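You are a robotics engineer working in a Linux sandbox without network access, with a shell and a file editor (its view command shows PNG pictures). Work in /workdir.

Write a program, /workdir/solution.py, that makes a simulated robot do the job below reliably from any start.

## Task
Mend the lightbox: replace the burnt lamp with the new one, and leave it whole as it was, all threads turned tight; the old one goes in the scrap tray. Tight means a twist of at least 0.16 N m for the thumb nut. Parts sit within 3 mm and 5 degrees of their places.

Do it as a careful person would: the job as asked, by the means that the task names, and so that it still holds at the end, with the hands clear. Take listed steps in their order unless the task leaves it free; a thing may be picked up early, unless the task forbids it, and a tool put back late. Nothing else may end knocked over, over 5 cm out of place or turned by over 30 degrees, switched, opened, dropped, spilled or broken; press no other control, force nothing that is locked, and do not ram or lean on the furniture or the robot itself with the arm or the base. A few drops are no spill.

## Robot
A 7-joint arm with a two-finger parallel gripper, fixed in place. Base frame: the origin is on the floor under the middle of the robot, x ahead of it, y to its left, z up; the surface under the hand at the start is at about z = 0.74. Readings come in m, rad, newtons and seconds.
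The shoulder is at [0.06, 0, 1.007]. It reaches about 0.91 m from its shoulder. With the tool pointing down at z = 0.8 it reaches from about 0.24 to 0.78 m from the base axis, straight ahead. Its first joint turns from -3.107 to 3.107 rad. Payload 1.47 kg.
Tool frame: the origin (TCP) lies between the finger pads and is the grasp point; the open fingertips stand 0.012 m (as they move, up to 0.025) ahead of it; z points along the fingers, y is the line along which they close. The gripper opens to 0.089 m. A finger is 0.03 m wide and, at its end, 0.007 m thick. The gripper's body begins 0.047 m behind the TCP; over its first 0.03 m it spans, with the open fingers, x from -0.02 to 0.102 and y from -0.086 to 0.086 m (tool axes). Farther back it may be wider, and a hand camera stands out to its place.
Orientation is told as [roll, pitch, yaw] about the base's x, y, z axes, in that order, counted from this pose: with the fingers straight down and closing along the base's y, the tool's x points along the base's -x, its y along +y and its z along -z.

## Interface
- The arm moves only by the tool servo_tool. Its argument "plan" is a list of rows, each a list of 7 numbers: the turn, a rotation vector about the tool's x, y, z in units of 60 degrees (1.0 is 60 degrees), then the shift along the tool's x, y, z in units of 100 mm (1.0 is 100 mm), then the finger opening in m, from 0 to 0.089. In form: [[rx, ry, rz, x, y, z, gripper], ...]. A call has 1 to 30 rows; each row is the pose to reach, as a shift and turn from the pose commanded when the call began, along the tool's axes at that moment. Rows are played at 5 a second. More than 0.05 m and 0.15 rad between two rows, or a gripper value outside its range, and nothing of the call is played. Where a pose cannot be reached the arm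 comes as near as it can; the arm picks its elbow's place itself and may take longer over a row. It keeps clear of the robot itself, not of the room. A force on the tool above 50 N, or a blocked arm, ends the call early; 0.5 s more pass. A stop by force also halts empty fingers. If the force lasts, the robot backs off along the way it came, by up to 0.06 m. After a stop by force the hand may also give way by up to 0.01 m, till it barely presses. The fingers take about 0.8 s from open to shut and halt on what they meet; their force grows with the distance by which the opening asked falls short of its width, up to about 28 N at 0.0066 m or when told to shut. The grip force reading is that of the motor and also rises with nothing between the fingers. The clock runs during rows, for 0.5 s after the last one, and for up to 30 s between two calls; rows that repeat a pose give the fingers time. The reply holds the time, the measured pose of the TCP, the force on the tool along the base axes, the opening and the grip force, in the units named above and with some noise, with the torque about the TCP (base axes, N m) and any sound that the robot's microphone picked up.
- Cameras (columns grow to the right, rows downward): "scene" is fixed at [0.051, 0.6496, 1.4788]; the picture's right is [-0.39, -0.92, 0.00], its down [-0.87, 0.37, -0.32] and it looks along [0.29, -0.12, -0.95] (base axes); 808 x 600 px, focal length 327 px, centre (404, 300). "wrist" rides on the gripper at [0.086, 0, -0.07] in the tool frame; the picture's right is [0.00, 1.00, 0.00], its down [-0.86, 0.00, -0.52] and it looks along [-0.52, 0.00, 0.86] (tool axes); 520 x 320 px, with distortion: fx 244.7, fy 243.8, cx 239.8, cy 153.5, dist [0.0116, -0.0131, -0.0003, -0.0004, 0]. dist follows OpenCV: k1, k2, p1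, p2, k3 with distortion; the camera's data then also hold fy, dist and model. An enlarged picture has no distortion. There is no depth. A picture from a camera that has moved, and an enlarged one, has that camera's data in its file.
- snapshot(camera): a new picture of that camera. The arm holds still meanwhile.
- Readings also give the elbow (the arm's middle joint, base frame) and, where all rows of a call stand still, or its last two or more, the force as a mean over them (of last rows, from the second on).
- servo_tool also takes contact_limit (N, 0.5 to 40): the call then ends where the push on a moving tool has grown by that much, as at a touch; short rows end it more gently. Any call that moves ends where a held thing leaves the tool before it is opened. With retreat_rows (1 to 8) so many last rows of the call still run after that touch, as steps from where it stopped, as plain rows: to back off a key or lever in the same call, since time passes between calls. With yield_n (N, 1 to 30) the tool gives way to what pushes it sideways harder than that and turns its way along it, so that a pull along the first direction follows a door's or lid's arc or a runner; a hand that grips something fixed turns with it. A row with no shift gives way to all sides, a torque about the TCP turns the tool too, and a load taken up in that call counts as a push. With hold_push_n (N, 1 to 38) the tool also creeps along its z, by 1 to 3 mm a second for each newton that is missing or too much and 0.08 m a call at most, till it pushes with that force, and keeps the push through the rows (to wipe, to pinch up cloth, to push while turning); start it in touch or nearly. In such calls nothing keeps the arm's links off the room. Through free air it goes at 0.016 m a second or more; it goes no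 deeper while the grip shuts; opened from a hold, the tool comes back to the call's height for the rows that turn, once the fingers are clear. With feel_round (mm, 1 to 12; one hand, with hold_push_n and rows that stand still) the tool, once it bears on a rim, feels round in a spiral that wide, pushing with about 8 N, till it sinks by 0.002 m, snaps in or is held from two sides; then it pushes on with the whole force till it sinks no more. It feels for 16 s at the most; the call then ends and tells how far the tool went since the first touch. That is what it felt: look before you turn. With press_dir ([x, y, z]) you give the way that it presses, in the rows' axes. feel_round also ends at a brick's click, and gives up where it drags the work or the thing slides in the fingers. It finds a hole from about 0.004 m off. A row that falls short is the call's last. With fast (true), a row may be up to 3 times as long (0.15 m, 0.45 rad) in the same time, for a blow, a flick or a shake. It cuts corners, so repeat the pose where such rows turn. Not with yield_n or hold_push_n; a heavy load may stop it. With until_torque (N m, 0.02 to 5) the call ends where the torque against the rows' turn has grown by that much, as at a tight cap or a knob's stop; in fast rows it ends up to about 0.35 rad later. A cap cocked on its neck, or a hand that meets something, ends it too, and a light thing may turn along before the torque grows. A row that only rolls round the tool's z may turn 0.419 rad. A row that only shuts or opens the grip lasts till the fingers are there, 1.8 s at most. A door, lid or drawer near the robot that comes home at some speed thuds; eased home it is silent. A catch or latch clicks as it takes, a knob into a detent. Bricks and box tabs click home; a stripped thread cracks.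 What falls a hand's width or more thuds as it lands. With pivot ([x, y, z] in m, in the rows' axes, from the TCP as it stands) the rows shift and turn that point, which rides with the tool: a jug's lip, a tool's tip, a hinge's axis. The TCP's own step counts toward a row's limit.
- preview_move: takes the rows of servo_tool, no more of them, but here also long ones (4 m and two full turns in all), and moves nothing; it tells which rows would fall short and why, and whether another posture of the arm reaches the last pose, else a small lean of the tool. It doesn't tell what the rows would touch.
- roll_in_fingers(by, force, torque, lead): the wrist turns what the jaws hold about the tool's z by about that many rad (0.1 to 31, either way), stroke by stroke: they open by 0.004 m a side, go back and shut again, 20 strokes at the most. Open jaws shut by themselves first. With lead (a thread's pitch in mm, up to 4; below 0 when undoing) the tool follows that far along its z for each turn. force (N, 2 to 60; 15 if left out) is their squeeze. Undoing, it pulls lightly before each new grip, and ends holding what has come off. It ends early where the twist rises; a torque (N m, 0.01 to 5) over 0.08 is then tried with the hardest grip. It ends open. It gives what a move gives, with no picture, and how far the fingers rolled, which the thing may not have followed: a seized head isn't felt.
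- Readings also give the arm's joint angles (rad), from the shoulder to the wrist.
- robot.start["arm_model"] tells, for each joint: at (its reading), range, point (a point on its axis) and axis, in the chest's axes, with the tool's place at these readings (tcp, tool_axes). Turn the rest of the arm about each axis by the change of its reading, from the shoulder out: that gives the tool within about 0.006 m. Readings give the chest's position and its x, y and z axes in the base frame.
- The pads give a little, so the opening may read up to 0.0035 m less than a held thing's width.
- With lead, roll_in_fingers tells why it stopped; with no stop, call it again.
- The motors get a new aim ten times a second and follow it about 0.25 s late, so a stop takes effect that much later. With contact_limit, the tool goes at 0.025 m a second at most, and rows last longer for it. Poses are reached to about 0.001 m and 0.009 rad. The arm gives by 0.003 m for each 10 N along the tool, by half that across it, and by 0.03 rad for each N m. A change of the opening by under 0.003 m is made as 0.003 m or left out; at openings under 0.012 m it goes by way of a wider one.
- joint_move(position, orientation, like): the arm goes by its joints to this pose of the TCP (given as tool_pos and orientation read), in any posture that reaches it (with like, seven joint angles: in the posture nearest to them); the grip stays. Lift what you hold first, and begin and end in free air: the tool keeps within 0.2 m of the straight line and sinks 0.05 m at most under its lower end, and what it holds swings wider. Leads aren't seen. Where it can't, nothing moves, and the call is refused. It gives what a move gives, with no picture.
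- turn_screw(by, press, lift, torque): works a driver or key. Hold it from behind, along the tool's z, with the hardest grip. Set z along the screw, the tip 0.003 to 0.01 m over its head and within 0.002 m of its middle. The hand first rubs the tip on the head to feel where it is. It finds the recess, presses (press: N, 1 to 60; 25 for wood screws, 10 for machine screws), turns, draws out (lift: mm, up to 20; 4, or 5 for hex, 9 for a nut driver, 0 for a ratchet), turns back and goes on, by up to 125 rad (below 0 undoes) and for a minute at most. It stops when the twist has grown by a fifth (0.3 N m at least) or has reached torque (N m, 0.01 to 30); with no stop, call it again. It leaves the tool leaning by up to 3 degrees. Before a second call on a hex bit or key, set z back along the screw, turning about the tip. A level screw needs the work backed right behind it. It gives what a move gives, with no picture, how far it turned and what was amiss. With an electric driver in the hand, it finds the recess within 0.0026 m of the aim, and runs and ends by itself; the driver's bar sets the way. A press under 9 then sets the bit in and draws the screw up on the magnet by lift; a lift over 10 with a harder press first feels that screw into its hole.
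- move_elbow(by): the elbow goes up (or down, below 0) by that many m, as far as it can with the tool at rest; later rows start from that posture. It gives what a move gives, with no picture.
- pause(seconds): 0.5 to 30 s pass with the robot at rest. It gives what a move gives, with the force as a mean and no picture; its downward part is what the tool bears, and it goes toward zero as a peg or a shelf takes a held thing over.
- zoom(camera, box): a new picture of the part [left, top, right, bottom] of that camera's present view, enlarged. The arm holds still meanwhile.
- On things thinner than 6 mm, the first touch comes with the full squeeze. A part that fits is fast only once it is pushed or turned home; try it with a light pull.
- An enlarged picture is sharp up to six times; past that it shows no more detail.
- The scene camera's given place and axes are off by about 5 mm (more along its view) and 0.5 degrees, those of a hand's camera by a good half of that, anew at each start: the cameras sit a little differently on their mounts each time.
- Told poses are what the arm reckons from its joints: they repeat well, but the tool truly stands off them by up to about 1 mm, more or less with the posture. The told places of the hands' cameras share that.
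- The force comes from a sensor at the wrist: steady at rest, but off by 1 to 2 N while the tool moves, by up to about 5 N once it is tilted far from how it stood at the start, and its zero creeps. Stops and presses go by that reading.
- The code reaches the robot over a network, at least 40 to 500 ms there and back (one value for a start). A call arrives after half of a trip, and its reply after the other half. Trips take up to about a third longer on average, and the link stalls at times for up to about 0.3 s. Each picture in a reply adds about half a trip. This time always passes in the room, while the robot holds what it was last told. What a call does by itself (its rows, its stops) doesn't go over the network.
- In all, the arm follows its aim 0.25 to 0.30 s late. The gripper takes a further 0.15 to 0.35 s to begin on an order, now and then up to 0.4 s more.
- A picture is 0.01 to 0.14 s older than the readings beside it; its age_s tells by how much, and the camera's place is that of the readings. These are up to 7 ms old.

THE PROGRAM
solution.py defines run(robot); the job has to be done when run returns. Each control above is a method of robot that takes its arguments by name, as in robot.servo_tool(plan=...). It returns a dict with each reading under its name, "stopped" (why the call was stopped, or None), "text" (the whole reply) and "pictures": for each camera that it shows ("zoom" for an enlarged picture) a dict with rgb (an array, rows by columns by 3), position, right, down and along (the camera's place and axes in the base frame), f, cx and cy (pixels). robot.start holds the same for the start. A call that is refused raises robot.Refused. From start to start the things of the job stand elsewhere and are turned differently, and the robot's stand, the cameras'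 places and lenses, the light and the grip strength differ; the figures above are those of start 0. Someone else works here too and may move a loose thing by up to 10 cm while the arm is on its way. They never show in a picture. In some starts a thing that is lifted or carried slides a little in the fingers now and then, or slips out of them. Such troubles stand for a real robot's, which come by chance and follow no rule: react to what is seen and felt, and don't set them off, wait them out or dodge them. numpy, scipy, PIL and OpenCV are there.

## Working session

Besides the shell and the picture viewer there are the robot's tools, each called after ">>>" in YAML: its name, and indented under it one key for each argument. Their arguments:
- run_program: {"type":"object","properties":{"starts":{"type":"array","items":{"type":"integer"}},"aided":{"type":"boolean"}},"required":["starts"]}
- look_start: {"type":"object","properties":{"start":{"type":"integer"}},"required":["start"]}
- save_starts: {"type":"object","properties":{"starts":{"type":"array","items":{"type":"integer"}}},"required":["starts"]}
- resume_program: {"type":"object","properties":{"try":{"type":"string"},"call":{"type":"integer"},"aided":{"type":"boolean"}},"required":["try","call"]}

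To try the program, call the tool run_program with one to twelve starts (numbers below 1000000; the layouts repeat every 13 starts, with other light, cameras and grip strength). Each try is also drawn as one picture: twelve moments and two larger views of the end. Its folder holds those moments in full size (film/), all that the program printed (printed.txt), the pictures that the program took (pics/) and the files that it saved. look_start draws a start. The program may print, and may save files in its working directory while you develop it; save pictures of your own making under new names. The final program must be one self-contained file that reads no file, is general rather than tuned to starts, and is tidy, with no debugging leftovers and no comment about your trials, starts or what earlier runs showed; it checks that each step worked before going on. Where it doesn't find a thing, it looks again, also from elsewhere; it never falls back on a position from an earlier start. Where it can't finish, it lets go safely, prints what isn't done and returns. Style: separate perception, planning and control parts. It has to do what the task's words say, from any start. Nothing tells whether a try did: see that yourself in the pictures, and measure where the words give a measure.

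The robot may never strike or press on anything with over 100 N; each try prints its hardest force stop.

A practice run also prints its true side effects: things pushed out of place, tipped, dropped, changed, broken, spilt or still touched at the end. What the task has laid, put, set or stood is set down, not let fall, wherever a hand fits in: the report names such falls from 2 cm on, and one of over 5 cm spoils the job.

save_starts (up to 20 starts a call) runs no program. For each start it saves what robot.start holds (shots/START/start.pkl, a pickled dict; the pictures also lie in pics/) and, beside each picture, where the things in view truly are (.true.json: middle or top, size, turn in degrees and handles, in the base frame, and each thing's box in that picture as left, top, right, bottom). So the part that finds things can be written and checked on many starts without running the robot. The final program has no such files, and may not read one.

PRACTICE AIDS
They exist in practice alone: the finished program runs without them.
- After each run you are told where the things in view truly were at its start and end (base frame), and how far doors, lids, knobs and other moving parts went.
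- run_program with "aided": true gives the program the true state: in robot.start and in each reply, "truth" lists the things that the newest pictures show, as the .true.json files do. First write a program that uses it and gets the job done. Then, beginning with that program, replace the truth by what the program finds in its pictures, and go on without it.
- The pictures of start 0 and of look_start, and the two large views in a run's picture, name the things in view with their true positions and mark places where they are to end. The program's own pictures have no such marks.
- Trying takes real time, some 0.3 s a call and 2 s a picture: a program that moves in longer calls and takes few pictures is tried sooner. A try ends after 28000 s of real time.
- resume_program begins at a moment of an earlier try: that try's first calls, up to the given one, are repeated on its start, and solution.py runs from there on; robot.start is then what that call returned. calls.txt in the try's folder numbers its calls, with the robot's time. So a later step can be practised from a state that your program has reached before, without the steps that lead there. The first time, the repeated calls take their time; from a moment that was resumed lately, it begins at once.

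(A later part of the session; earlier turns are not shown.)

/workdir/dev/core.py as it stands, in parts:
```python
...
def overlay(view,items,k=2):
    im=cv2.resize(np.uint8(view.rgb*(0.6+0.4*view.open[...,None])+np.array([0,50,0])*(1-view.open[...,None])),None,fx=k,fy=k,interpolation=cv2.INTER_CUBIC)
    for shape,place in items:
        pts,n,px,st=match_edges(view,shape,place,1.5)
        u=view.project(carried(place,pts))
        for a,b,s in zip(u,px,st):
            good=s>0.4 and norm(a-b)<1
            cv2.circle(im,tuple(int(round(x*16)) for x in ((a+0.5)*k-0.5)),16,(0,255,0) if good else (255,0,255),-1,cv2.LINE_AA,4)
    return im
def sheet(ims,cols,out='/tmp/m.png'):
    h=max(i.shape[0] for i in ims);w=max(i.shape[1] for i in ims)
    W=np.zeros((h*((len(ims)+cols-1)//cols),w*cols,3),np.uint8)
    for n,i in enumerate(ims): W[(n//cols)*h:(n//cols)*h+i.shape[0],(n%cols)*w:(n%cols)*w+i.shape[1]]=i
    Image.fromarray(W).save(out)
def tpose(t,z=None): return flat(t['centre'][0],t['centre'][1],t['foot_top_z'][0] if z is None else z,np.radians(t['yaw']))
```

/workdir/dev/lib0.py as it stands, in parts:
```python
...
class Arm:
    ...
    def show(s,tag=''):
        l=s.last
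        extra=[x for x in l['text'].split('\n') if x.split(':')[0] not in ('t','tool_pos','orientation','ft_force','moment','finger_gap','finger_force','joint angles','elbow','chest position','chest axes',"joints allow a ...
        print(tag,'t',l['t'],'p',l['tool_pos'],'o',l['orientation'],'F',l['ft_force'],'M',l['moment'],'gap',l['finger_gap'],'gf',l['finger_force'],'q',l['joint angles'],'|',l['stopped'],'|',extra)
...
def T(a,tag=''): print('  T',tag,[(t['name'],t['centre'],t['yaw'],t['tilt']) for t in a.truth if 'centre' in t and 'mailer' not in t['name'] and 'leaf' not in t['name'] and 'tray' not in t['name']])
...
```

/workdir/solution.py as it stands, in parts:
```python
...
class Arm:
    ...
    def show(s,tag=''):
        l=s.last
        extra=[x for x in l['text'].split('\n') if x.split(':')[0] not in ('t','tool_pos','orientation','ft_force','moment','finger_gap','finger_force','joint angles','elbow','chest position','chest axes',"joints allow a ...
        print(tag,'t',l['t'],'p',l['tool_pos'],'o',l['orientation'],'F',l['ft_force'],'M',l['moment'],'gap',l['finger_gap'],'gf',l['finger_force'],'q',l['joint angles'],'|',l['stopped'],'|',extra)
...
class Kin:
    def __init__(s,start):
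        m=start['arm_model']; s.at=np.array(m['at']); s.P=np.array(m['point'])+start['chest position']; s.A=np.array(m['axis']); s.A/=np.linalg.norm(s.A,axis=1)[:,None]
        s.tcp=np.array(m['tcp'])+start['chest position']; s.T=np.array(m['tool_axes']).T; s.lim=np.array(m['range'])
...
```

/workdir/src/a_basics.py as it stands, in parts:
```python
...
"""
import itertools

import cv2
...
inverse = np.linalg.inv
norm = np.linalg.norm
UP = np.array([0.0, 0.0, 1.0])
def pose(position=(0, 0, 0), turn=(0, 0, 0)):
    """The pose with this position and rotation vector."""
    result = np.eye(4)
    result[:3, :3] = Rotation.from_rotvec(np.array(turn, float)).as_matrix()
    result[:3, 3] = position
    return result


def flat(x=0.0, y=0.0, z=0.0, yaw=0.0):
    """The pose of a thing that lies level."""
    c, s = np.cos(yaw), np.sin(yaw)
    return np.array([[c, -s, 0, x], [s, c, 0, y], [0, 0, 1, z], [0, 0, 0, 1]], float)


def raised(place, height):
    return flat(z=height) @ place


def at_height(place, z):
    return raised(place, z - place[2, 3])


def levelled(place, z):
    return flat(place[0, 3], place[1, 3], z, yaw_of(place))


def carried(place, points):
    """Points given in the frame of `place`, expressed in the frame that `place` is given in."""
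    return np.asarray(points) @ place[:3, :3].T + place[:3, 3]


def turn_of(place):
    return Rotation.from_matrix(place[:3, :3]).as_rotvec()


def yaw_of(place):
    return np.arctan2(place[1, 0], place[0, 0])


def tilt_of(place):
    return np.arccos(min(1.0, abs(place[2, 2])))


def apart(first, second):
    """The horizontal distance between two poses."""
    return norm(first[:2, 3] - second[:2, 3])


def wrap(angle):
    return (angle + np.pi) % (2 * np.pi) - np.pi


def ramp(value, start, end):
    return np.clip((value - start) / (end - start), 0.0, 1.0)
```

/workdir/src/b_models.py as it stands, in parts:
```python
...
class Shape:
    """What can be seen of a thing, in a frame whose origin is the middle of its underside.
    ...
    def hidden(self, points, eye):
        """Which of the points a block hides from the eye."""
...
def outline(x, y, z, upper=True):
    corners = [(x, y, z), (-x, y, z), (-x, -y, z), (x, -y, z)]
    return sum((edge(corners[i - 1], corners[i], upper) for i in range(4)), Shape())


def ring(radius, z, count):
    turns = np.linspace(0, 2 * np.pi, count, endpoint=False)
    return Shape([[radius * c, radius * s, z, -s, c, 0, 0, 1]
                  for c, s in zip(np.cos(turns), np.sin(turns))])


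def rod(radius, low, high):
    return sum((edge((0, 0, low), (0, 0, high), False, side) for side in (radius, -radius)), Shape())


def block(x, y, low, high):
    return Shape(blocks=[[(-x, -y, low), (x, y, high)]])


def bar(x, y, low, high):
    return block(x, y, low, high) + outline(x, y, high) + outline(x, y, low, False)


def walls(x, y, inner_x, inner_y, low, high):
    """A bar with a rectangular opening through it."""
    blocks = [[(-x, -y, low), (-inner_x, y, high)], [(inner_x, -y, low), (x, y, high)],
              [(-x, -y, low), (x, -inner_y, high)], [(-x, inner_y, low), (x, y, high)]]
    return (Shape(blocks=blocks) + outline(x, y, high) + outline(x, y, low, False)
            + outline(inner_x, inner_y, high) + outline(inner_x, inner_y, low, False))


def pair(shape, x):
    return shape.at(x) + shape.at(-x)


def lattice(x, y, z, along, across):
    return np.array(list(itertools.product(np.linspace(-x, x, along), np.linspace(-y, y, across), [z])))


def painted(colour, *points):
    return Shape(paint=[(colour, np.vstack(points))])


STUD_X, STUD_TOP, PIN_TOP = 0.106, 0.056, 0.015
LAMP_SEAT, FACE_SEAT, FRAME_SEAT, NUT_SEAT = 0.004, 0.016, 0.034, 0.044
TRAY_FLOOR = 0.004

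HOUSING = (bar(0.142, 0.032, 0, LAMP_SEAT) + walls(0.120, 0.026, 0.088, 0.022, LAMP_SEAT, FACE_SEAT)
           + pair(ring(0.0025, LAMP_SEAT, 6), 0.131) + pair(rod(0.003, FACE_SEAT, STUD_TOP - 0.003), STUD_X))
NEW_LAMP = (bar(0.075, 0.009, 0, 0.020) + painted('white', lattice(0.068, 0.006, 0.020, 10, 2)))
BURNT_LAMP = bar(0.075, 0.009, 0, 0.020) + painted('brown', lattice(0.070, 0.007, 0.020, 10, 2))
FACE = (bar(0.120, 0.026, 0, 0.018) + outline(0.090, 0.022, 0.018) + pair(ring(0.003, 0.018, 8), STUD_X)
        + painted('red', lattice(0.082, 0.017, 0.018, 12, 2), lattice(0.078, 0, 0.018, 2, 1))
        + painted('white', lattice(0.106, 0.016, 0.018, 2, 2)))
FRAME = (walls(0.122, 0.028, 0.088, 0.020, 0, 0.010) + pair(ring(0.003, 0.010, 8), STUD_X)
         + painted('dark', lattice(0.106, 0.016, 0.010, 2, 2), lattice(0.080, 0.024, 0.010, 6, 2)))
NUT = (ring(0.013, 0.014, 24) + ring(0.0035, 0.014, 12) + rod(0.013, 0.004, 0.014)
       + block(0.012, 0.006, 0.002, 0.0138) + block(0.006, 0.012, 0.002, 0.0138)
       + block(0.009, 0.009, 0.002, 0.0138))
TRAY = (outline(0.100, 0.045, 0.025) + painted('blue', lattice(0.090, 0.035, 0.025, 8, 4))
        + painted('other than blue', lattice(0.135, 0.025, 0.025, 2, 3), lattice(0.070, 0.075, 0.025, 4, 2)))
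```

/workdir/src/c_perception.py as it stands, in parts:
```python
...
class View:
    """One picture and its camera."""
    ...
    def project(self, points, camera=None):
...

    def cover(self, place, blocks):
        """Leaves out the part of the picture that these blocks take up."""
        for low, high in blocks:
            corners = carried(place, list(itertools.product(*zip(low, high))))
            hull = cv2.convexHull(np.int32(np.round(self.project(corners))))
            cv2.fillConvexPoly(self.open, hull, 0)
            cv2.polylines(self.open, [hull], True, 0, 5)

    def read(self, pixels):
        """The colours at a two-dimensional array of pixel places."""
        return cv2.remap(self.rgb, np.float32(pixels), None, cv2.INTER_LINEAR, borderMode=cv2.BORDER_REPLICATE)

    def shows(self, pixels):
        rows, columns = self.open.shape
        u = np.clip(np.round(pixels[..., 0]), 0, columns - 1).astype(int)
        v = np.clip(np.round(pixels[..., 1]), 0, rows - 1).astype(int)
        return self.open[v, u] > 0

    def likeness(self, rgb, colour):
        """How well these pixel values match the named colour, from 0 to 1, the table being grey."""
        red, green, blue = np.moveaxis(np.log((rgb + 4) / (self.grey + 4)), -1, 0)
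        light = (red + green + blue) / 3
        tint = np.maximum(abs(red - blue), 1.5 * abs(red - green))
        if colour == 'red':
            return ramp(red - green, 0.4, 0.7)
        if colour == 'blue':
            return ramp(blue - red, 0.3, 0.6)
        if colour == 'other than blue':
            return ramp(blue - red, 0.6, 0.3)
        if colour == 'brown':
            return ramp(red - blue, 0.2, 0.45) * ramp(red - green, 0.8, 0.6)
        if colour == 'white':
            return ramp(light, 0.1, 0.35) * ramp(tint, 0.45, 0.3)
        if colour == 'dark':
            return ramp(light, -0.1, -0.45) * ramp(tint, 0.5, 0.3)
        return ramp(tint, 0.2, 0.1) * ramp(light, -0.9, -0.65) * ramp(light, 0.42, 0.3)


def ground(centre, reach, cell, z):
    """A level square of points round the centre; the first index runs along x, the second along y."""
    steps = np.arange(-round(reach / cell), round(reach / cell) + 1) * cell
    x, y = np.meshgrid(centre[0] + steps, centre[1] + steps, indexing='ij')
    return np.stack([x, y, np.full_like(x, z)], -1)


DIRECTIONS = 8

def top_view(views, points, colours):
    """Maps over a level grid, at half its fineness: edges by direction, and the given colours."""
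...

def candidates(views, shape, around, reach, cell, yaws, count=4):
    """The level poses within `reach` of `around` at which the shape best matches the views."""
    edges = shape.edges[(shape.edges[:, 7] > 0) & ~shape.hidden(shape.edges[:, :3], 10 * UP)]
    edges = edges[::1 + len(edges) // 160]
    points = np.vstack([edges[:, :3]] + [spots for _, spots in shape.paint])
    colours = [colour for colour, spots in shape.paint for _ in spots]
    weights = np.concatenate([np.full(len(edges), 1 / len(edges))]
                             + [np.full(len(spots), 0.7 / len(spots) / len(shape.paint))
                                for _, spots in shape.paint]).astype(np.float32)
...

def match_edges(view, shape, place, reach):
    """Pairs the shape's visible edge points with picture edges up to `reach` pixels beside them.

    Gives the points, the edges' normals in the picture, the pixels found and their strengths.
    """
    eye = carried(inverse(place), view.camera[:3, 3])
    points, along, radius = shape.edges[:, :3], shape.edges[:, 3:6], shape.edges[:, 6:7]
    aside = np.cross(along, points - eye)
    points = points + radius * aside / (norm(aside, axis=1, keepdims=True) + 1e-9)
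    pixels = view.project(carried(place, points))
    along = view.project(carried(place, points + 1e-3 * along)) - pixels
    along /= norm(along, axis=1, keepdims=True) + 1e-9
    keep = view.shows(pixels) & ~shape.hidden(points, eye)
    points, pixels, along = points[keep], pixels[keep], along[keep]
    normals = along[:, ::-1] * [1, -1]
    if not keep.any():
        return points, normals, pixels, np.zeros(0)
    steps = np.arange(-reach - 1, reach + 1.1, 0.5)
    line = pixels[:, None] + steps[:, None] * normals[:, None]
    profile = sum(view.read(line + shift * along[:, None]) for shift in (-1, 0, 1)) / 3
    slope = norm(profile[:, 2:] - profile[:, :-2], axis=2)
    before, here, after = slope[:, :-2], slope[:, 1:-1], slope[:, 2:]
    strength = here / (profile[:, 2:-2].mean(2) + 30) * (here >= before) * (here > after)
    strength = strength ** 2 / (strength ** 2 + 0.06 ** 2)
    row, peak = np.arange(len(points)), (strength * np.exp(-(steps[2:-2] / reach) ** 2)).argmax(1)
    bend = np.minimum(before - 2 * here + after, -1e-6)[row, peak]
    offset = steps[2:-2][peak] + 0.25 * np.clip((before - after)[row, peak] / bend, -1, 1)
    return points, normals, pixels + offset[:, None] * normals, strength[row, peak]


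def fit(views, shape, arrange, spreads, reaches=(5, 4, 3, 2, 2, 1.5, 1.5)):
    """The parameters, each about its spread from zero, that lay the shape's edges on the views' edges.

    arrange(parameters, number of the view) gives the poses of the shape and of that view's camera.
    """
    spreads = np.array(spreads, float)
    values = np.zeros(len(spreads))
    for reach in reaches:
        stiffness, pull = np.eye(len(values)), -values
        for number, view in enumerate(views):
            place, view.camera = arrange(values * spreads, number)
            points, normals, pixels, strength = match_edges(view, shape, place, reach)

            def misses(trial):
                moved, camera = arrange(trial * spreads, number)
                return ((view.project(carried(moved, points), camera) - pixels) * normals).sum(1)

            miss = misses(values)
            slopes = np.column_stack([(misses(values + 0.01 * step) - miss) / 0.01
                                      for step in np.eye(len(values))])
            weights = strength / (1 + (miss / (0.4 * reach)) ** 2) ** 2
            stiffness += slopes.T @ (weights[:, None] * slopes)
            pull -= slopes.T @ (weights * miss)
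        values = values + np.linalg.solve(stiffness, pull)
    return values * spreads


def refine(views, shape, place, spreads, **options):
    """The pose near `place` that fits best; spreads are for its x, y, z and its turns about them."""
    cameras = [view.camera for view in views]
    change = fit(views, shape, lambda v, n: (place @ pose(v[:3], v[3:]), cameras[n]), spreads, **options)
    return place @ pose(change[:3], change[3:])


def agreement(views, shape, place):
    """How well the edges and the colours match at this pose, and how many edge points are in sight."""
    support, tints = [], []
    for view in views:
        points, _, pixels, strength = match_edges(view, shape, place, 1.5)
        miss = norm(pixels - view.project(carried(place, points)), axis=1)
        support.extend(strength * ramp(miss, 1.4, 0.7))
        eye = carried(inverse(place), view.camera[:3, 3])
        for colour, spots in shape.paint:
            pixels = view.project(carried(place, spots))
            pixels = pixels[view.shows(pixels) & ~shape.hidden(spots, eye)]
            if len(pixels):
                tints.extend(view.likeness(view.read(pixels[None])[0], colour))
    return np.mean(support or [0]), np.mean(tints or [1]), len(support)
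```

```bash
cd /workdir/src
python - <<'E'
s=open('b_models.py').read()
i=s.index('STUD_X, STUD_TOP')
s=s[:i]+'''STUD_X, STUD_TOP, PIN_TOP = 0.106, 0.056, 0.015
LAMP_SEAT, FACE_SEAT, FRAME_SEAT, NUT_SEAT = 0.004, 0.016, 0.034, 0.044
THREAD_LENGTH, THREAD_PITCH = 0.006, 0.001
TRAY_FLOOR = 0.004

STUD = rod(0.003, FACE_SEAT, STUD_TOP - 0.002) + block(0.002, 0.002, FACE_SEAT, STUD_TOP)
HOUSING = (bar(0.142, 0.032, 0, LAMP_SEAT) + walls(0.120, 0.024, 0.090, 0.021, LAMP_SEAT, FACE_SEAT)
           + pair(ring(0.0024, LAMP_SEAT, 6), 0.132) + pair(STUD, STUD_X))
NEW_LAMP = bar(0.075, 0.009, 0, 0.020) + painted('white', lattice(0.068, 0.006, 0.020, 10, 2))
BURNT_LAMP = bar(0.075, 0.009, 0, 0.020) + painted('brown', lattice(0.070, 0.007, 0.020, 10, 2))
FACE = (bar(0.120, 0.026, 0, 0.018) + outline(0.0897, 0.0217, 0.018) + pair(ring(0.0032, 0.018, 8), STUD_X)
        + painted('red', lattice(0.082, 0.0175, 0.018, 12, 2), lattice(0.078, 0, 0.018, 2, 1))
        + painted('white', lattice(0.106, 0.016, 0.018, 2, 2)))
FRAME = (walls(0.122, 0.028, 0.088, 0.020, 0, 0.010) + pair(ring(0.0032, 0.010, 8), STUD_X)
         + painted('dark', lattice(0.106, 0.018, 0.010, 2, 2), lattice(0.080, 0.024, 0.010, 6, 2)))
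NUT = (ring(0.013, 0.014, 24) + ring(0.0038, 0.014, 12) + rod(0.013, 0.004, 0.014)
       + block(0.012, 0.005, 0.002, 0.014) + block(0.005, 0.012, 0.002, 0.014) + block(0.009, 0.009, 0.002, 0.014))
TRAY = (Shape(blocks=walls(0.100, 0.045, 0.096, 0.041, 0, 0.025).blocks) + outline(0.100, 0.045, 0.025)
        + painted('blue', lattice(0.090, 0.035, 0.025, 8, 4))
        + painted('other than blue', lattice(0.135, 0.025, 0.025, 2, 3), lattice(0.070, 0.075, 0.025, 4, 2)))

WIDE_OPEN = 0.089
FINGERS_DOWN = np.diag([1.0, -1.0, -1.0, 1.0])


def tip_depth(gap):
    """How far the fingertips stand ahead of the tool's origin at this opening."""
    return np.interp(gap, [0.026, 0.040, 0.056, 0.070, WIDE_OPEN], [0.0245, 0.0235, 0.0215, 0.0185, 0.012])


def finger_blocks(gap):
    y, z = gap / 2, tip_depth(gap)
    one = np.array([[(-0.015, y, z - 0.055), (0.015, y + 0.007, z)],
                    [(-0.015, y, z - 0.055), (0.015, y + 0.011, z - 0.018)],
                    [(-0.016, y + 0.004, z - 0.070), (0.016, y + 0.022, z - 0.042)]])
    return np.vstack([one, np.sort(one * [1, -1, 1], axis=1)])


def finger_points(gap):
    return np.array([point for low, high in finger_blocks(gap) for point in
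                     itertools.product(np.linspace(low[0], high[0], 5), (low[1], high[1]), [high[2]])])


HAND_BODY = np.vstack([lattice(0.061, 0.086, -0.047, 6, 9) + [0.041, 0, 0]]
                      + [lattice(0.050, 0.050, z, 3, 3) for z in (-0.09, -0.13, -0.17, -0.21)])


class Thing:
    """A thing of the job and where it is.

    size:  its length, width and height.
    grip:  how high above its underside the fingertips are when they hold it.
    shift: how far off its middle it is held, so that the hand's camera sees one end.
    seat:  its place in the housing's frame.
    entry: how far it slides down its studs or pins.
    """

    def __init__(self, name, shape, size, grip=0.0, shift=0.0, seat=None, entry=0.0):
        self.name, self.shape, self.size = name, shape, np.array(size)
        self.grip, self.shift, self.seat, self.entry = grip, shift, seat, entry
        self.round = size[0] == size[1]
        self.place = None
        self.seated = False

    def footprint(self, margin=0.0, z=0.0):
        x, y = self.size[:2] / 2 + margin
        return lattice(x, y, z, 2 + int(x / 0.015), 2 + int(y / 0.015))

    def distance(self, points):
        """How far the points are from its footprint, seen from above."""
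        local = carried(inverse(self.place), points)[..., :2]
        return norm(np.maximum(abs(local) - self.size[:2] / 2, 0), axis=-1)


class World:
    """What is known about the things, the table and the hand's load."""

    def __init__(self):
        lamp = dict(size=(0.150, 0.018, 0.020), grip=0.009, shift=0.008, seat=flat(z=LAMP_SEAT),
                    entry=PIN_TOP - LAMP_SEAT)
        self.burnt = Thing('burnt lamp', BURNT_LAMP, **lamp)
        self.lamp = Thing('new lamp', NEW_LAMP, **lamp)
        self.face = Thing('sign face', FACE, (0.240, 0.052, 0.018), 0.004, 0.02, flat(z=FACE_SEAT),
                          STUD_TOP - FACE_SEAT)
        self.frame = Thing('face frame', FRAME, (0.244, 0.056, 0.010), 0.002, 0.02, flat(z=FRAME_SEAT),
                           STUD_TOP - FRAME_SEAT)
        self.nuts = [Thing('thumb nut', NUT, (0.026, 0.026, 0.014), 0.003, 0.0, flat(x, z=NUT_SEAT),
                           STUD_TOP - NUT_SEAT) for x in (STUD_X, -STUD_X)]
        self.parts = [self.burnt, self.lamp, self.face, self.frame, *self.nuts]
        self.tray = Thing('scrap tray', TRAY, (0.200, 0.090, 0.025))
        self.box = Thing('lightbox', HOUSING, (0.284, 0.064, 0.058))
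        self.table = None
        self.level = 0.74
        self.held = None
        self.grasp = None
        for part in self.parts:
            self.set_seated(part, part is not self.lamp)

    def set_seated(self, part, seated):
        part.seated = seated
        self.box.shape = sum((each.shape.at(each.seat[0, 3], each.seat[2, 3])
                              for each in self.parts if each.seated), HOUSING)

    def set_place(self, thing, place):
        thing.place = place
        if thing is self.box:
            for part in self.parts:
                if part.seated:
                    part.place = place @ part.seat

    def lying(self, but=None):
        """The things that lie on the table, as far as their places are known."""
        return [thing for thing in (self.box, self.tray, *self.parts)
                if thing.place is not None and not thing.seated and thing not in (self.held, but)]


'''
open('b_models.py','w').write(s)

s=open('c_perception.py').read()
i=s.index('def ground('); j=s.index('DIRECTIONS = 8')
s=s[:i]+'''def square(place, reach, cell):
    """A grid of points in the pose's x-y plane; the first index runs along x, the second along y."""
    steps = np.arange(-round(reach / cell), round(reach / cell) + 1) * cell
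    x, y = np.meshgrid(steps, steps, indexing='ij')
    return carried(place, np.stack([x, y, np.zeros_like(x)], -1))


'''+s[j:]
i=s.index('def candidates('); j=s.index('def match_edges(')
s=s[:i]+'''def candidates(views, shape, around, reach, cell, turns, count):
    """The best matches of the shape among the poses shifted and turned in the plane of `around`."""
    edges = shape.edges[(shape.edges[:, 7] > 0) & ~shape.hidden(shape.edges[:, :3], 10 * UP)]
    edges = edges[::1 + len(edges) // 200]
    lengthwise = abs(edges[:, 3]) > 0.99
    paint = [(colour, spots[~shape.hidden(spots, 10 * UP)]) for colour, spots in shape.paint]
    paint = [(colour, spots) for colour, spots in paint if len(spots)]
    points = np.vstack([edges[:, :3]] + [spots for _, spots in paint])
    colours = [colour for colour, spots in paint for _ in spots]
    share = min(0.5, 1.5 * lengthwise.mean())
    weights = np.concatenate([np.where(lengthwise, share / lengthwise.sum(), (1 - share) / (~lengthwise).sum())]
                             + [np.full(len(spots), 0.7 / len(spots) / len(paint)) for _, spots in paint])
    heights = np.round(points[:, 2], 4)
    inner, border = round(reach / cell), int(norm(points[:, :2], axis=1).max() / cell) + 2
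    maps = {z: top_view(views, square(around @ flat(z=z), (inner + border) * cell, cell / 2), set(colours))
            for z in set(heights)}
    side = 2 * inner + 1
    best, best_turn = np.zeros((side, side), np.float32), np.zeros((side, side))
    for turn in turns:
        starts = border + np.round(carried(flat(yaw=turn), points)[:, :2] / cell).astype(int)
        bins = np.round((np.arctan2(edges[:, 4], edges[:, 3]) + turn) * DIRECTIONS / np.pi).astype(int)
        score = np.zeros_like(best)
        for (i, j), z, key, weight in zip(starts, heights, [*(bins % DIRECTIONS), *colours], weights):
            score += float(weight) * maps[z][key][i:i + side, j:j + side]
        best_turn[score > best] = turn
        best = np.maximum(best, score)
    found = []
    while len(found) < count and best.any():
        i, j = np.unravel_index(best.argmax(), best.shape)
        found.append(around @ flat((i - inner) * cell, (j - inner) * cell, 0, best_turn[i, j]))
        cv2.circle(best, (int(j), int(i)), 3, 0, -1)
    return found


'''+s[j:]
s=s.replace("Gives the points, the edges' normals in the picture, the pixels found and their strengths.","Gives the points, the edges' normals in the picture, the pixels found, their strengths and\n    which of the edges run lengthwise.")
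s=s.replace("""    normals = along[:, ::-1] * [1, -1]
    if not keep.any():
        return points, normals, pixels, np.zeros(0)""","""    normals, lengthwise = along[:, ::-1] * [1, -1], abs(shape.edges[keep, 3]) > 0.99
    if not keep.any():
        return points, normals, pixels, np.zeros(0), lengthwise""")
s=s.replace("* normals, strength[row, peak]","* normals, strength[row, peak], lengthwise")
s=s.replace("points, normals, pixels, strength = match_edges","points, normals, pixels, strength, _ = match_edges")
i=s.index('def agreement(')
s=s[:i]+'''def agreement(views, shape, place):
    """How well the views bear this pose out, from 0 to 1: by the edges, ends included, and the colours."""
    sides, ends, tints = [], [], []
    for view in views:
        points, _, pixels, strength, lengthwise = match_edges(view, shape, place, 1.5)
        support = strength * ramp(norm(pixels - view.project(carried(place, points)), axis=1), 1.4, 0.7)
        sides.extend(support[lengthwise])
        ends.extend(support[~lengthwise])
        eye = carried(inverse(place), view.camera[:3, 3])
        for colour, spots in shape.paint:
            pixels = view.project(carried(place, spots))
            pixels = pixels[view.shows(pixels) & ~shape.hidden(spots, eye)]
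            if len(pixels):
                tints.extend(view.likeness(view.read(pixels[None])[0], colour))
    if len(ends) < 4 or len(sides) + len(ends) < 25:
        return 0.0
    edges = (np.mean(sides + ends) + np.mean(ends)) / 2
    return edges * ramp(np.mean(tints or [1]), 0.1, 0.6)


ON_TABLE = (0.004, 0.004, 0.0005, 0.002, 0.002, 0.04)
UNSURE_HEIGHT = (0.004, 0.004, 0.004, 0.005, 0.005, 0.04)
IN_HAND = (0.004, 0.002, 0.003, 0.005, 0.05, 0.02)
GOOD_MATCH, FAIR_MATCH = 0.7, 0.5


def best_match(views, shape, guesses, spreads, **options):
    """The agreement and pose of the best fit that starts from one of the guesses."""
    places = [refine(views, shape, guess, spreads, **options) for guess in guesses]
    return max(((agreement(views, shape, place), place) for place in places), key=lambda match: match[0])


def find_near(view, thing, reach, heights=(0.0,), spreads=ON_TABLE):
    """The agreement and pose of a thing that lies within `reach` of where it was."""
    step = 0.003 / thing.size[0] * 2
    span = np.pi / 2 if reach > 0.03 else 0.1
    turns = [0.0] if thing.round else np.arange(-span, span, step)
    cell = 0.0012 if thing.round else 0.002
    guesses = [guess for height in heights for guess in
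               candidates([view], thing.shape, raised(thing.place, height), reach, cell, turns, 4 if reach > 0.03 else 2)]
    return best_match([view], thing.shape, guesses, spreads)


def find_far(views, thing, around, reach):
    """The agreement and rough pose of a thing anywhere in distant views, each fitted on its own."""
    turns = [0.0] if thing.round else np.arange(0, np.pi, 0.06)
    guesses = candidates(views, thing.shape, around, reach, 0.002 if thing.round else 0.004, turns, 4)
    return max((best_match([view], thing.shape, guesses, UNSURE_HEIGHT) for view in views),
               key=lambda match: match[0])


def find_in_hand(view, part, expected):
    """The agreement and pose of a held part, which may have slid or pivoted in the fingers."""
    best = best_match([view], part.shape, [expected], IN_HAND)
    if best[0] < GOOD_MATCH + 0.1:
        starts = [expected @ pose((0, 0, z), (0, pitch, 0)) for z in (0.002, -0.001, -0.004, -0.008)
                  for pitch in ((0,) if part.round else (0, 0.06, -0.06, 0.15, -0.15))]
        guesses = [candidates([view], part.shape, start, 0.02, 0.002, [0.0], 1)[0] for start in starts]
        best = max(best, best_match([view], part.shape, guesses, IN_HAND), key=lambda match: match[0])
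    return best


def calibrate(views, sightings, shape, level):
    """The hand camera's true pose in its told frame, and the place of the thing that all views show.

    The sightings are the thing's poses as each view gives them alone. None where they disagree.
    """
    rows = np.vstack([np.c_[-view.told[:3, :3], np.eye(3)[:, :2]] for view in views])
    seen = np.concatenate([place[:3, 3] - level * UP for place in sightings])
    solution = np.linalg.lstsq(rows, seen, rcond=None)[0]
    if abs(rows @ solution - seen).max() > 0.004:
        return None
    mount, place = pose(solution[:3]), flat(*solution[3:], level, yaw_of(sightings[0]))

    def arrange(v, number):
        return place @ flat(v[6], v[7], 0, v[8]), views[number].told @ mount @ pose(v[:3], v[3:6])

    found = fit(views, shape, arrange, [0.002] * 3 + [0.005] * 3 + [0.002, 0.002, 0.01], (4, 3, 3, 2, 2, 1.5, 1.5))
    return mount @ pose(found[:3], found[3:6]), arrange(found, 0)[0]


def grey_round(view, place):
    """The table's colour in a view, taken round a thing that lies on it; None if that is out of sight."""
    turns = np.linspace(0, 2 * np.pi, 200)
    pixels = view.project(carried(place, np.c_[0.17 * np.cos(turns), 0.075 * np.sin(turns), 0 * turns]))
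    pixels = pixels[view.shows(pixels)]
    return np.median(view.read(pixels[None])[0], 0) if len(pixels) > 100 else None


def disc(radius):
    return cv2.getStructuringElement(cv2.MORPH_ELLIPSE, (2 * radius + 1,) * 2)


class Table:
    """Maps of the table: the distance to anything but bare top, and to the tall standing cards."""
    CELL, REACH = 0.005, 1.2

    def __init__(self, views, level, things):
        self.points = square(flat(z=level), self.REACH, self.CELL)
        bare_votes, votes = np.zeros((2, *self.points.shape[:2]))
        tall = np.zeros(votes.shape, np.uint8)
        for view in views:
            for thing in things:
                x, y, z = thing.size / [2, 2, 1] + 0.008
                view.cover(thing.place, [[(-x, -y, 0), (x, y, z)]])
            pixels = view.project(self.points)
            seen, rgb = view.shows(pixels), cv2.blur(view.read(pixels), (2, 2))
            bare = np.uint8((view.likeness(rgb, 'table') > 0.4) | ~seen)
            bare_votes += cv2.morphologyEx(bare, cv2.MORPH_CLOSE, disc(2)) * seen
            votes += seen
            card = np.uint8((view.likeness(rgb, 'paper') > 0.5) & seen)
            tall |= cv2.morphologyEx(cv2.morphologyEx(card, cv2.MORPH_OPEN, disc(3)), cv2.MORPH_CLOSE, disc(12))
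        bare = (votes > 1) & (bare_votes > 0.7 * votes)
        for thing in things:
            bare |= (thing.distance(self.points) < 0.02) & (bare_votes >= 0.7 * votes)
        self.bare = self.signed_distance(bare)
        self.tall = self.signed_distance((tall == 0) | bare)

    def signed_distance(self, inside):
        inner, outer = (cv2.distanceTransform(np.uint8(mask), cv2.DIST_L2, 5) for mask in (inside, ~inside))
        return np.clip((inner - outer) * self.CELL, -1, 1)

    def at(self, grid, points):
        cells = np.clip(np.round((points[..., :2] + self.REACH) / self.CELL).astype(int), 0, len(grid) - 1)
        return grid[cells[..., 0], cells[..., 1]]


class Eyes:
    """Takes pictures and knows the cameras."""

    def __init__(self, robot):
        self.robot = robot
        self.sample = robot.start['pictures']['wrist']
        self.correction = np.eye(4)
        self.grey = None
        self.mount = inverse(tool_pose(robot.start)) @ View(self.sample, self.correction).told

    def scene(self):
        return View(self.robot.snapshot(camera='scene')['pictures']['scene'], np.eye(4))

    def hand(self, gap, world):
        """A new view from the hand, with the fingers left out; view.tool is where the hand was."""
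        view = View(self.robot.snapshot(camera='wrist')['pictures']['wrist'], self.correction, self.grey)
        view.tool = view.told @ inverse(self.mount)
        view.cover(view.tool, finger_blocks(gap))
        return view

    def field(self, gap, world):
        """A view in the tool's own frame that tells what the fingers and their load leave in sight."""
        view = View(self.sample, self.correction)
        view.camera = self.mount @ self.correction
        view.cover(np.eye(4), finger_blocks(gap))
        if world.held:
            view.cover(world.grasp, world.held.shape.blocks)
        return view


'''
s=s.replace("""        if colour == 'dark':""","""        if colour == 'paper':
            return ramp(light, 0.25, 0.4) * ramp(tint, 0.2, 0.12)
        if colour == 'dark':""")
open('c_perception.py','w').write(s)

s=open('a_basics.py').read()
s=s.replace('''def raised(''','''def tool_pose(reading):
    """The tool's pose in one of the robot's readings."""
    result = pose(reading['tool_pos'])
    result[:3, :3] = Rotation.from_euler('xyz', reading['orientation']).as_matrix() @ np.diag([-1, 1, -1])
    return result


def raised(''',1)
open('a_basics.py','w').write(s)
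E
sed -i 's/pts,n,px,st=match_edges/pts,n,px,st,_=match_edges/' ../dev/core.py
cd ../dev; cat > t6.py <<'E'
from core import *
import time
ims=[]
for s in range(13):
    st=pickle.load(open(f'../shots/{s}/start.pkl','rb')); T={t['name']:t for t in json.load(open(f'../shots/{s}/pics/000_scene.true.json'))['things'] if 'centre' in t}
    w=World(); v=View(st['pictures']['scene'],np.eye(4)); t0=time.time(); out=[]
    for th,nm in ((w.box,'lightbox housing'),(w.tray,'scrap tray'),(w.lamp,'new lamp')):
        a,P=find_far([v],th,flat(.5,.2,.74),.7)
        out.append((round(float(a),2),round(1e3*apart(P,tpose(T[nm]))) if nm in T else None))
    print(s,out,round(time.time()-t0,1),v.grey)
for f in sorted(glob.glob('../runs/015_start*/data.pkl')):
    D=pickle.load(open(f,'rb')); T={t['name']:t for d in D for t in d['truth'] if 'centre' in t}
    V=[View(d['pic'],np.eye(4)) for d in D if d['tag']=='survey']; w=World(); out=[]; t0=time.time()
    st=pickle.load(open(f'../shots/{f[17:].split("/")[0]}/start.pkl','rb')); M=inverse(tool_pose(st))@View(st['pictures']['wrist'],np.eye(4)).told
    for v in V: v.cover(v.told@inverse(M),finger_blocks(.089))
    for th,nm in ((w.box,'lightbox housing'),(w.tray,'scrap tray'),(w.lamp,'new lamp')):
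        a,P=find_far(V,th,flat(.55,.2,.74),.55); th.place=levelled(P,.74)
        out.append((round(float(a),2),round(1e3*apart(P,tpose(T[nm])))))
        if th is w.box:
            g=np.median([g for g in (grey_round(v,th.place) for v in V) if g is not None],0)
            for v in V: v.grey=g
    S=View(D[5]['pic'],np.eye(4)); g=grey_round(S,w.box.place); S.grey=S.grey if g is None else g
    tb=Table(V+[S],.74,w.lying())
    print(f[12:19],out,round(time.time()-t0,1))
    im=np.uint8(S.read(S.project(tb.points))*0.8); im[...,1]+=np.uint8(50*(tb.bare>0)); im[...,0]+=np.uint8(50*(tb.tall<0))
    ims.append(cv2.resize(im[::-1,::-1][:260,20:340],None,fx=1.6,fy=1.6))
sheet(ims,3)
E
python t6.py
```

```text
0 [(0.93, 12), (0.84, 11), (0.96, 15)] 4.4 [120. 121. 116.]
1 [(0.94, 2), (0.89, None), (0.68, 289)] 4.1 [150. 149. 150.]
2 [(0.97, 7), (0.97, 11), (0.97, 14)] 5.4 [110. 112. 113.]
3 [(0.91, 3), (0.91, 4), (0.97, 1)] 4.3 [118. 118. 114.]
4 [(0.88, 7), (0.92, None), (0.97, 2)] 3.8 [158. 156. 152.]
5 [(0.96, 6), (0.92, None), (0.9, 13)] 3.8 [145. 143. 139.]
6 [(0.93, 10), (0.95, 12), (0.98, 10)] 5.2 [136. 134. 131.]
7 [(0.92, 8), (0.95, 9), (0.99, 13)] 4.4 [136. 139. 139.]
8 [(0.75, 4), (0.97, 2), (0.83, 8)] 4.0 [121. 119. 115.]
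9 [(0.82, 13), (0.97, None), (0.99, 13)] 4.0 [124. 131. 134.]
10 [(0.85, 18), (0.93, 29), (0.84, 24)] 4.0 [163. 155. 150.]
11 [(0.89, 10), (0.9, 19), (0.98, 9)] 4.0 [148. 145. 141.]
12 [(0.95, 6), (0.97, None), (0.87, 5)] 4.8 [154. 153. 151.]
start1/ [(0.94, 4), (0.94, 4), (0.99, 3)] 9.6
start11 [(0.9, 3), (0.96, 4), (0.99, 2)] 8.5
start12 [(0.78, 4), (0.89, 3), (0.95, 4)] 8.9
start2/ [(0.87, 3), (0.93, 3), (0.98, 2)] 8.0
start4/ [(0.95, 4), (0.9, 3), (0.98, 3)] 8.8
start8/ [(0.89, 5), (0.86, 4), (0.93, 5)] 8.9
start9/ [(0.89, 6), (0.94, 3), (0.83, 4)] 9.2
```

View /tmp/m.png

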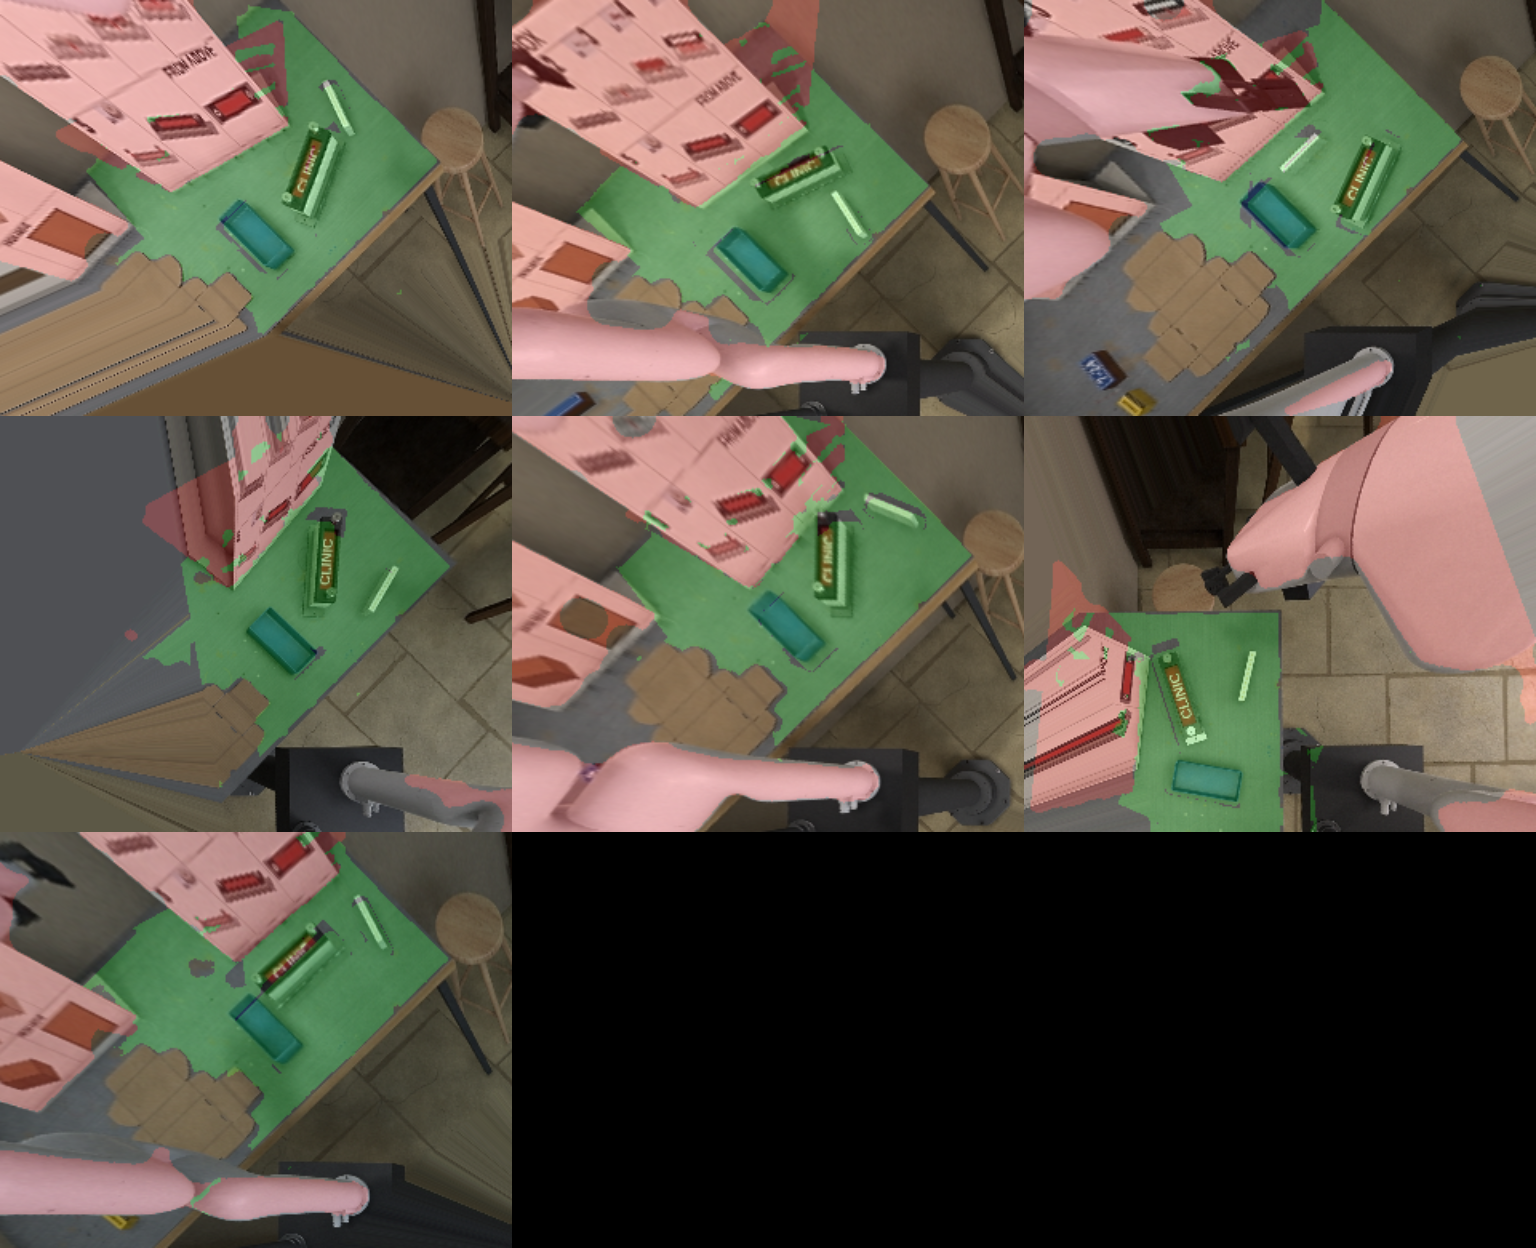

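```bash
cd /workdir/src
python - <<'E'
s=open('c_perception.py').read()
s=s.replace('''    def cover(self, place, blocks):
        """Leaves out the part of the picture that these blocks take up."""''','''    def cover(self, place, blocks, margin=2):
        """Leaves out the part of the picture that these blocks take up, and `margin` pixels round it."""''')
s=s.replace("cv2.polylines(self.open, [hull], True, 0, 5)","cv2.polylines(self.open, [hull], True, 0, 2 * margin + 1)")
i=s.index('    def __init__(self, views, level, things):'); j=s.index('    def signed_distance')
s=s[:i]+'''    def __init__(self, views, level, things):
        self.points = square(flat(z=level), self.REACH, self.CELL)
        bare_votes, votes = np.zeros((2, *self.points.shape[:2]))
        tall = np.zeros(votes.shape, np.uint8)
        for view in map(copy.deepcopy, views):
            for thing in things:
                x, y, z = thing.size / [2, 2, 1] + 0.008
                view.cover(thing.place, [[(-x, -y, 0), (x, y, z)]])
            pixels = view.project(self.points)
            seen, rgb = view.shows(pixels), cv2.blur(view.read(pixels), (2, 2))
            bare_votes += seen & (view.likeness(rgb, 'table') > 0.3)
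            votes += seen
            paper = cv2.morphologyEx(np.uint8(seen & (view.likeness(rgb, 'paper') > 0.5)), cv2.MORPH_OPEN, disc(1))
            for patch in cv2.findContours(paper, cv2.RETR_EXTERNAL, cv2.CHAIN_APPROX_SIMPLE)[0]:
                if cv2.contourArea(patch) * self.CELL ** 2 > 0.006:
                    cv2.fillConvexPoly(tall, cv2.convexHull(patch), 1)
        bare = (votes > 1) & (bare_votes > 0.7 * votes)
        for thing in things:
            bare |= (thing.distance(self.points) < 0.03) & (bare_votes >= 0.7 * votes)
        bare = cv2.morphologyEx(np.uint8(bare), cv2.MORPH_CLOSE, disc(5)) > 0
        self.bare = self.signed_distance(bare & (tall == 0))
        self.tall = self.signed_distance(tall == 0)

'''+s[j:]
s=s.replace("ramp(light, 0.25, 0.4) * ramp(tint, 0.2, 0.12)","ramp(light, 0.22, 0.38) * ramp(tint, 0.2, 0.12)")
i=s.index('class Eyes:')
s=s[:i]+'''class Eyes:
    """Takes pictures and knows the cameras."""

    def __init__(self, robot):
        self.robot = robot
        self.sample = robot.start['pictures']['wrist']
        self.correction = np.eye(4)
        self.mask_margin = 12
        self.grey = None
        self.mount = inverse(tool_pose(robot.start)) @ View(self.sample, self.correction).told

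    def correct(self, correction):
        self.correction, self.mask_margin = correction, 2

    def scene(self):
        return View(self.robot.snapshot(camera='scene')['pictures']['scene'], np.eye(4))

    def hand(self, gap):
        """A new view from the hand, with the fingers left out; its `tool` is where the hand was."""
        view = View(self.robot.snapshot(camera='wrist')['pictures']['wrist'], self.correction, self.grey)
        view.tool = view.told @ inverse(self.mount)
        view.cover(view.tool, finger_blocks(gap), self.mask_margin)
        return view

    def field(self, gap, world):
        """A view in the tool's own frame that tells what the fingers and their load leave in sight."""
        view = View(self.sample, self.correction)
        view.camera = self.mount @ self.correction
        view.cover(np.eye(4), finger_blocks(gap), self.mask_margin)
        if world.held:
            view.cover(world.grasp, world.held.shape.blocks)
        return view


'''
s=s.replace('''    turns = [0.0] if thing.round else np.arange(0, np.pi, 0.06)
    guesses = candidates(views, thing.shape, around,''','''    turns = [0.0] if thing.round else np.arange(0, np.pi, 0.06)
    x, y = thing.size[:2] / 2 + 0.025
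    shape = thing.shape + painted('table', lattice(x, 0, 0, 2, 1), lattice(x - 0.025, y, 0, 5, 2))
    guesses = candidates(views, shape, around,''')
open('c_perception.py','w').write(s)
s=open('a_basics.py').read()
s=s.replace("import itertools\n","import copy\nimport itertools\n")
open('a_basics.py','w').write(s)
E
cat > d_planning.py <<'E'
# ---------------------------------------------------------------------------------------------
# Planning: reach, clearance, paths, view points, grasps and free places
# ---------------------------------------------------------------------------------------------

ARM_LENGTH, WRIST_OFFSET, HAND_LENGTH = 0.6488, 0.076, 0.247
NEAREST, FARTHEST = 0.30, 0.685     # from the shoulder's axis, for fine work with the hand upright
ROLL_LIMIT = 2.4
CARD_SLOPE = 2.0                    # the standing cards lean back: rise over run
LOW_PASS, HIGH_PASS = 0.035, 0.070  # heights for passing over the small things and over the lightbox


def straight(start, goal, step, turn_step=0.12):
    """Evenly spaced poses on the straight way to the goal, without the start."""
    shift, turn = goal[:3, 3] - start[:3, 3], turn_of(inverse(start) @ goal)
    count = max(1, int(np.ceil(max(norm(shift) / step, norm(turn) / turn_step) - 1e-6)))
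    return [pose(shift * k / count) @ start @ pose(turn=turn * k / count) for k in range(1, count + 1)]


def blend(start, goal, part):
    """The level pose that lies this part of the way to the goal."""
    x, y, z = start[:3, 3] + part * (goal[:3, 3] - start[:3, 3])
    return flat(x, y, z, yaw_of(start) + part * wrap(yaw_of(goal) - yaw_of(start)))


class Planner:
    """Chooses poses and paths from what the world holds; it moves nothing.

    The hand's roll is its heading against the line from the shoulder: at 0 its camera is on the far side.
    """

    def __init__(self, world, shoulder):
        self.world, self.shoulder = world, shoulder

    def bearing(self, points):
        return np.arctan2(points[..., 1] - self.shoulder[1], points[..., 0] - self.shoulder[0])

    def radius(self, points):
        return norm(points[..., :2] - self.shoulder[:2], axis=-1)

    def point(self, bearing, radius, z):
        return np.array([*(self.shoulder[:2] + radius * np.array([np.cos(bearing), np.sin(bearing)])), z])

    def outward(self, position, angle):
        """The lean that points the fingers away from the shoulder by this angle."""
        bearing = self.bearing(position)
        return angle * np.array([np.sin(bearing), -np.cos(bearing), 0])

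    def hand(self, position, roll, lean=(0, 0, 0)):
        return pose(position, lean) @ flat(yaw=self.bearing(position) + roll) @ FINGERS_DOWN

    def roll_and_lean(self, tool):
        axis = np.cross(-UP, tool[:3, 2])
        lean = axis / (norm(axis) + 1e-12) * np.arcsin(min(1.0, norm(axis)))
        return wrap(yaw_of(pose(turn=-lean) @ tool) - self.bearing(tool[:3, 3])), lean

    def spare_reach(self, tool):
        wrist = tool[:3, 3] - HAND_LENGTH * tool[:3, 2]
        way = self.shoulder - wrist
        along = way @ tool[:3, 2]
        outer = ARM_LENGTH - np.hypot(along, norm(way - along * tool[:3, 2]) - WRIST_OFFSET)
        return min(outer, self.radius(wrist) - 0.22)

    def card_clearance(self, points):
        table = self.world.table
        if table is None:
            return 1.0
        height = points[:, 2] - self.world.level
        return np.where(height > 0.28, 1.0, table.at(table.tall, points) + height / CARD_SLOPE).min()

    def strain(self, tool, gap, spare=0.012):
        """By how much the hand at this pose overreaches, rolls too far or comes too near a card."""
        points = [HAND_BODY, finger_points(gap)[::5]]
        if self.world.held:
            points.append(carried(self.world.grasp, self.world.held.footprint()))
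        return (max(0, spare - self.spare_reach(tool))
                + 0.1 * max(0, abs(self.roll_and_lean(tool)[0]) - ROLL_LIMIT)
                + max(0, 0.005 - self.card_clearance(carried(tool, np.vstack(points)))))

    def crowding(self, tool, gap, but):
        """By how much the hand at this pose comes too near the things round it."""
        points = carried(tool, np.vstack([HAND_BODY, finger_points(gap)]))
        worst = 0.0
        for thing in self.world.lying(but):
            local = carried(inverse(thing.place), points)[:, None]
            low, high = thing.shape.blocks[:, 0], thing.shape.blocks[:, 1]
            worst = max(worst, 0.002 - np.maximum(low - local, local - high).max(2).min())
        return worst

    def lift_needed(self, tool, gap):
        """How much higher the hand and its load have to be to pass over what lies at this pose."""
        world = self.world
        points = [finger_points(gap), HAND_BODY]
        if world.held:
            points.append(carried(world.grasp, world.held.footprint()))
        points = carried(tool, np.vstack(points))
        near_box = True if world.box.place is None else world.box.distance(points) < 0.05
        return max(0.0, (world.level + np.where(near_box, HIGH_PASS, LOW_PASS) - points[:, 2]).max())

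    def route(self, start, goal, gap, roll=None):
        """Poses that lead up from the start, over the things and round the cards, and down to the goal."""
        (start_roll, start_lean), (goal_roll, goal_lean) = self.roll_and_lean(start), self.roll_and_lean(goal)
        if roll is not None:
            start_roll = roll + wrap(start_roll - roll)
        shift = goal[:3, 3] - start[:3, 3]
        if norm(shift[:2]) < 0.004 and norm(turn_of(inverse(start) @ goal)) < 0.03:
            return straight(start, goal, 0.02)
        count = int(max(norm(shift) / 0.03, abs(goal_roll - start_roll) / 0.12, norm(goal_lean - start_lean) / 0.1))
        ways = []
        for bulge in (0, 0.04, 0.08, 0.12, -0.08):
            way = []
            for part in np.linspace(0, 1, count + 3):
                position = start[:3, 3] + part * shift
                inward = self.radius(position) - bulge * min(1, 3 * part, 3 - 3 * part)
                way.append(self.hand(self.point(self.bearing(position), inward, position[2]),
                                     start_roll + part * (goal_roll - start_roll),
                                     start_lean + part * (goal_lean - start_lean)))
            lifts = [self.lift_needed(tool, gap) for tool in way]
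            way = [raised(tool, max(lifts[max(0, k - 1):k + 2])) for k, tool in enumerate(way)]
            ways.append((sum(self.strain(tool, gap, 0.005) for tool in way) + 0.02 * abs(bulge), way))
            if ways[-1][0] == 0:
                break
        way = min(ways, key=lambda each: each[0])[1]
        corners = [start, way[0], *way, way[-1], goal]
        return [tool for here, there in zip(corners, corners[1:]) for tool in straight(here, there, 0.03, 0.14)]

    def vantage(self, field, spots, heading, height, gap, turns=(0, 0.6, -0.6, 1.2, -1.2, 1.8, -1.8)):
        """The pose, near this heading and height, from which the hand's camera sees the spots best."""
        middle = spots.mean(0)
        leans = (0,) if self.world.held else (0, 0.3, 0.6)
        options = []
        for turn, ahead, aside, angle in itertools.product(turns, np.arange(-0.16, 0.13, 0.02),
                                                           (0, 0.045, -0.045, 0.09, -0.09), leans):
            position = carried(flat(*middle[:2], self.world.level + height, heading + turn), [ahead, aside, 0])
            tool = pose(position, self.outward(position, angle)) @ flat(yaw=heading + turn) @ FINGERS_DOWN
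            local = carried(inverse(tool), spots)
            unseen = 1 - field.shows(field.project(local)).mean()
            distance = norm(local - field.camera[:3, 3], axis=1).mean()
            options.append((unseen + distance + 0.1 * abs(turn) + 0.15 * angle, tool))
        best, best_cost = None, np.inf
        for cost, tool in sorted(options, key=lambda option: option[0]):
            if cost < best_cost:
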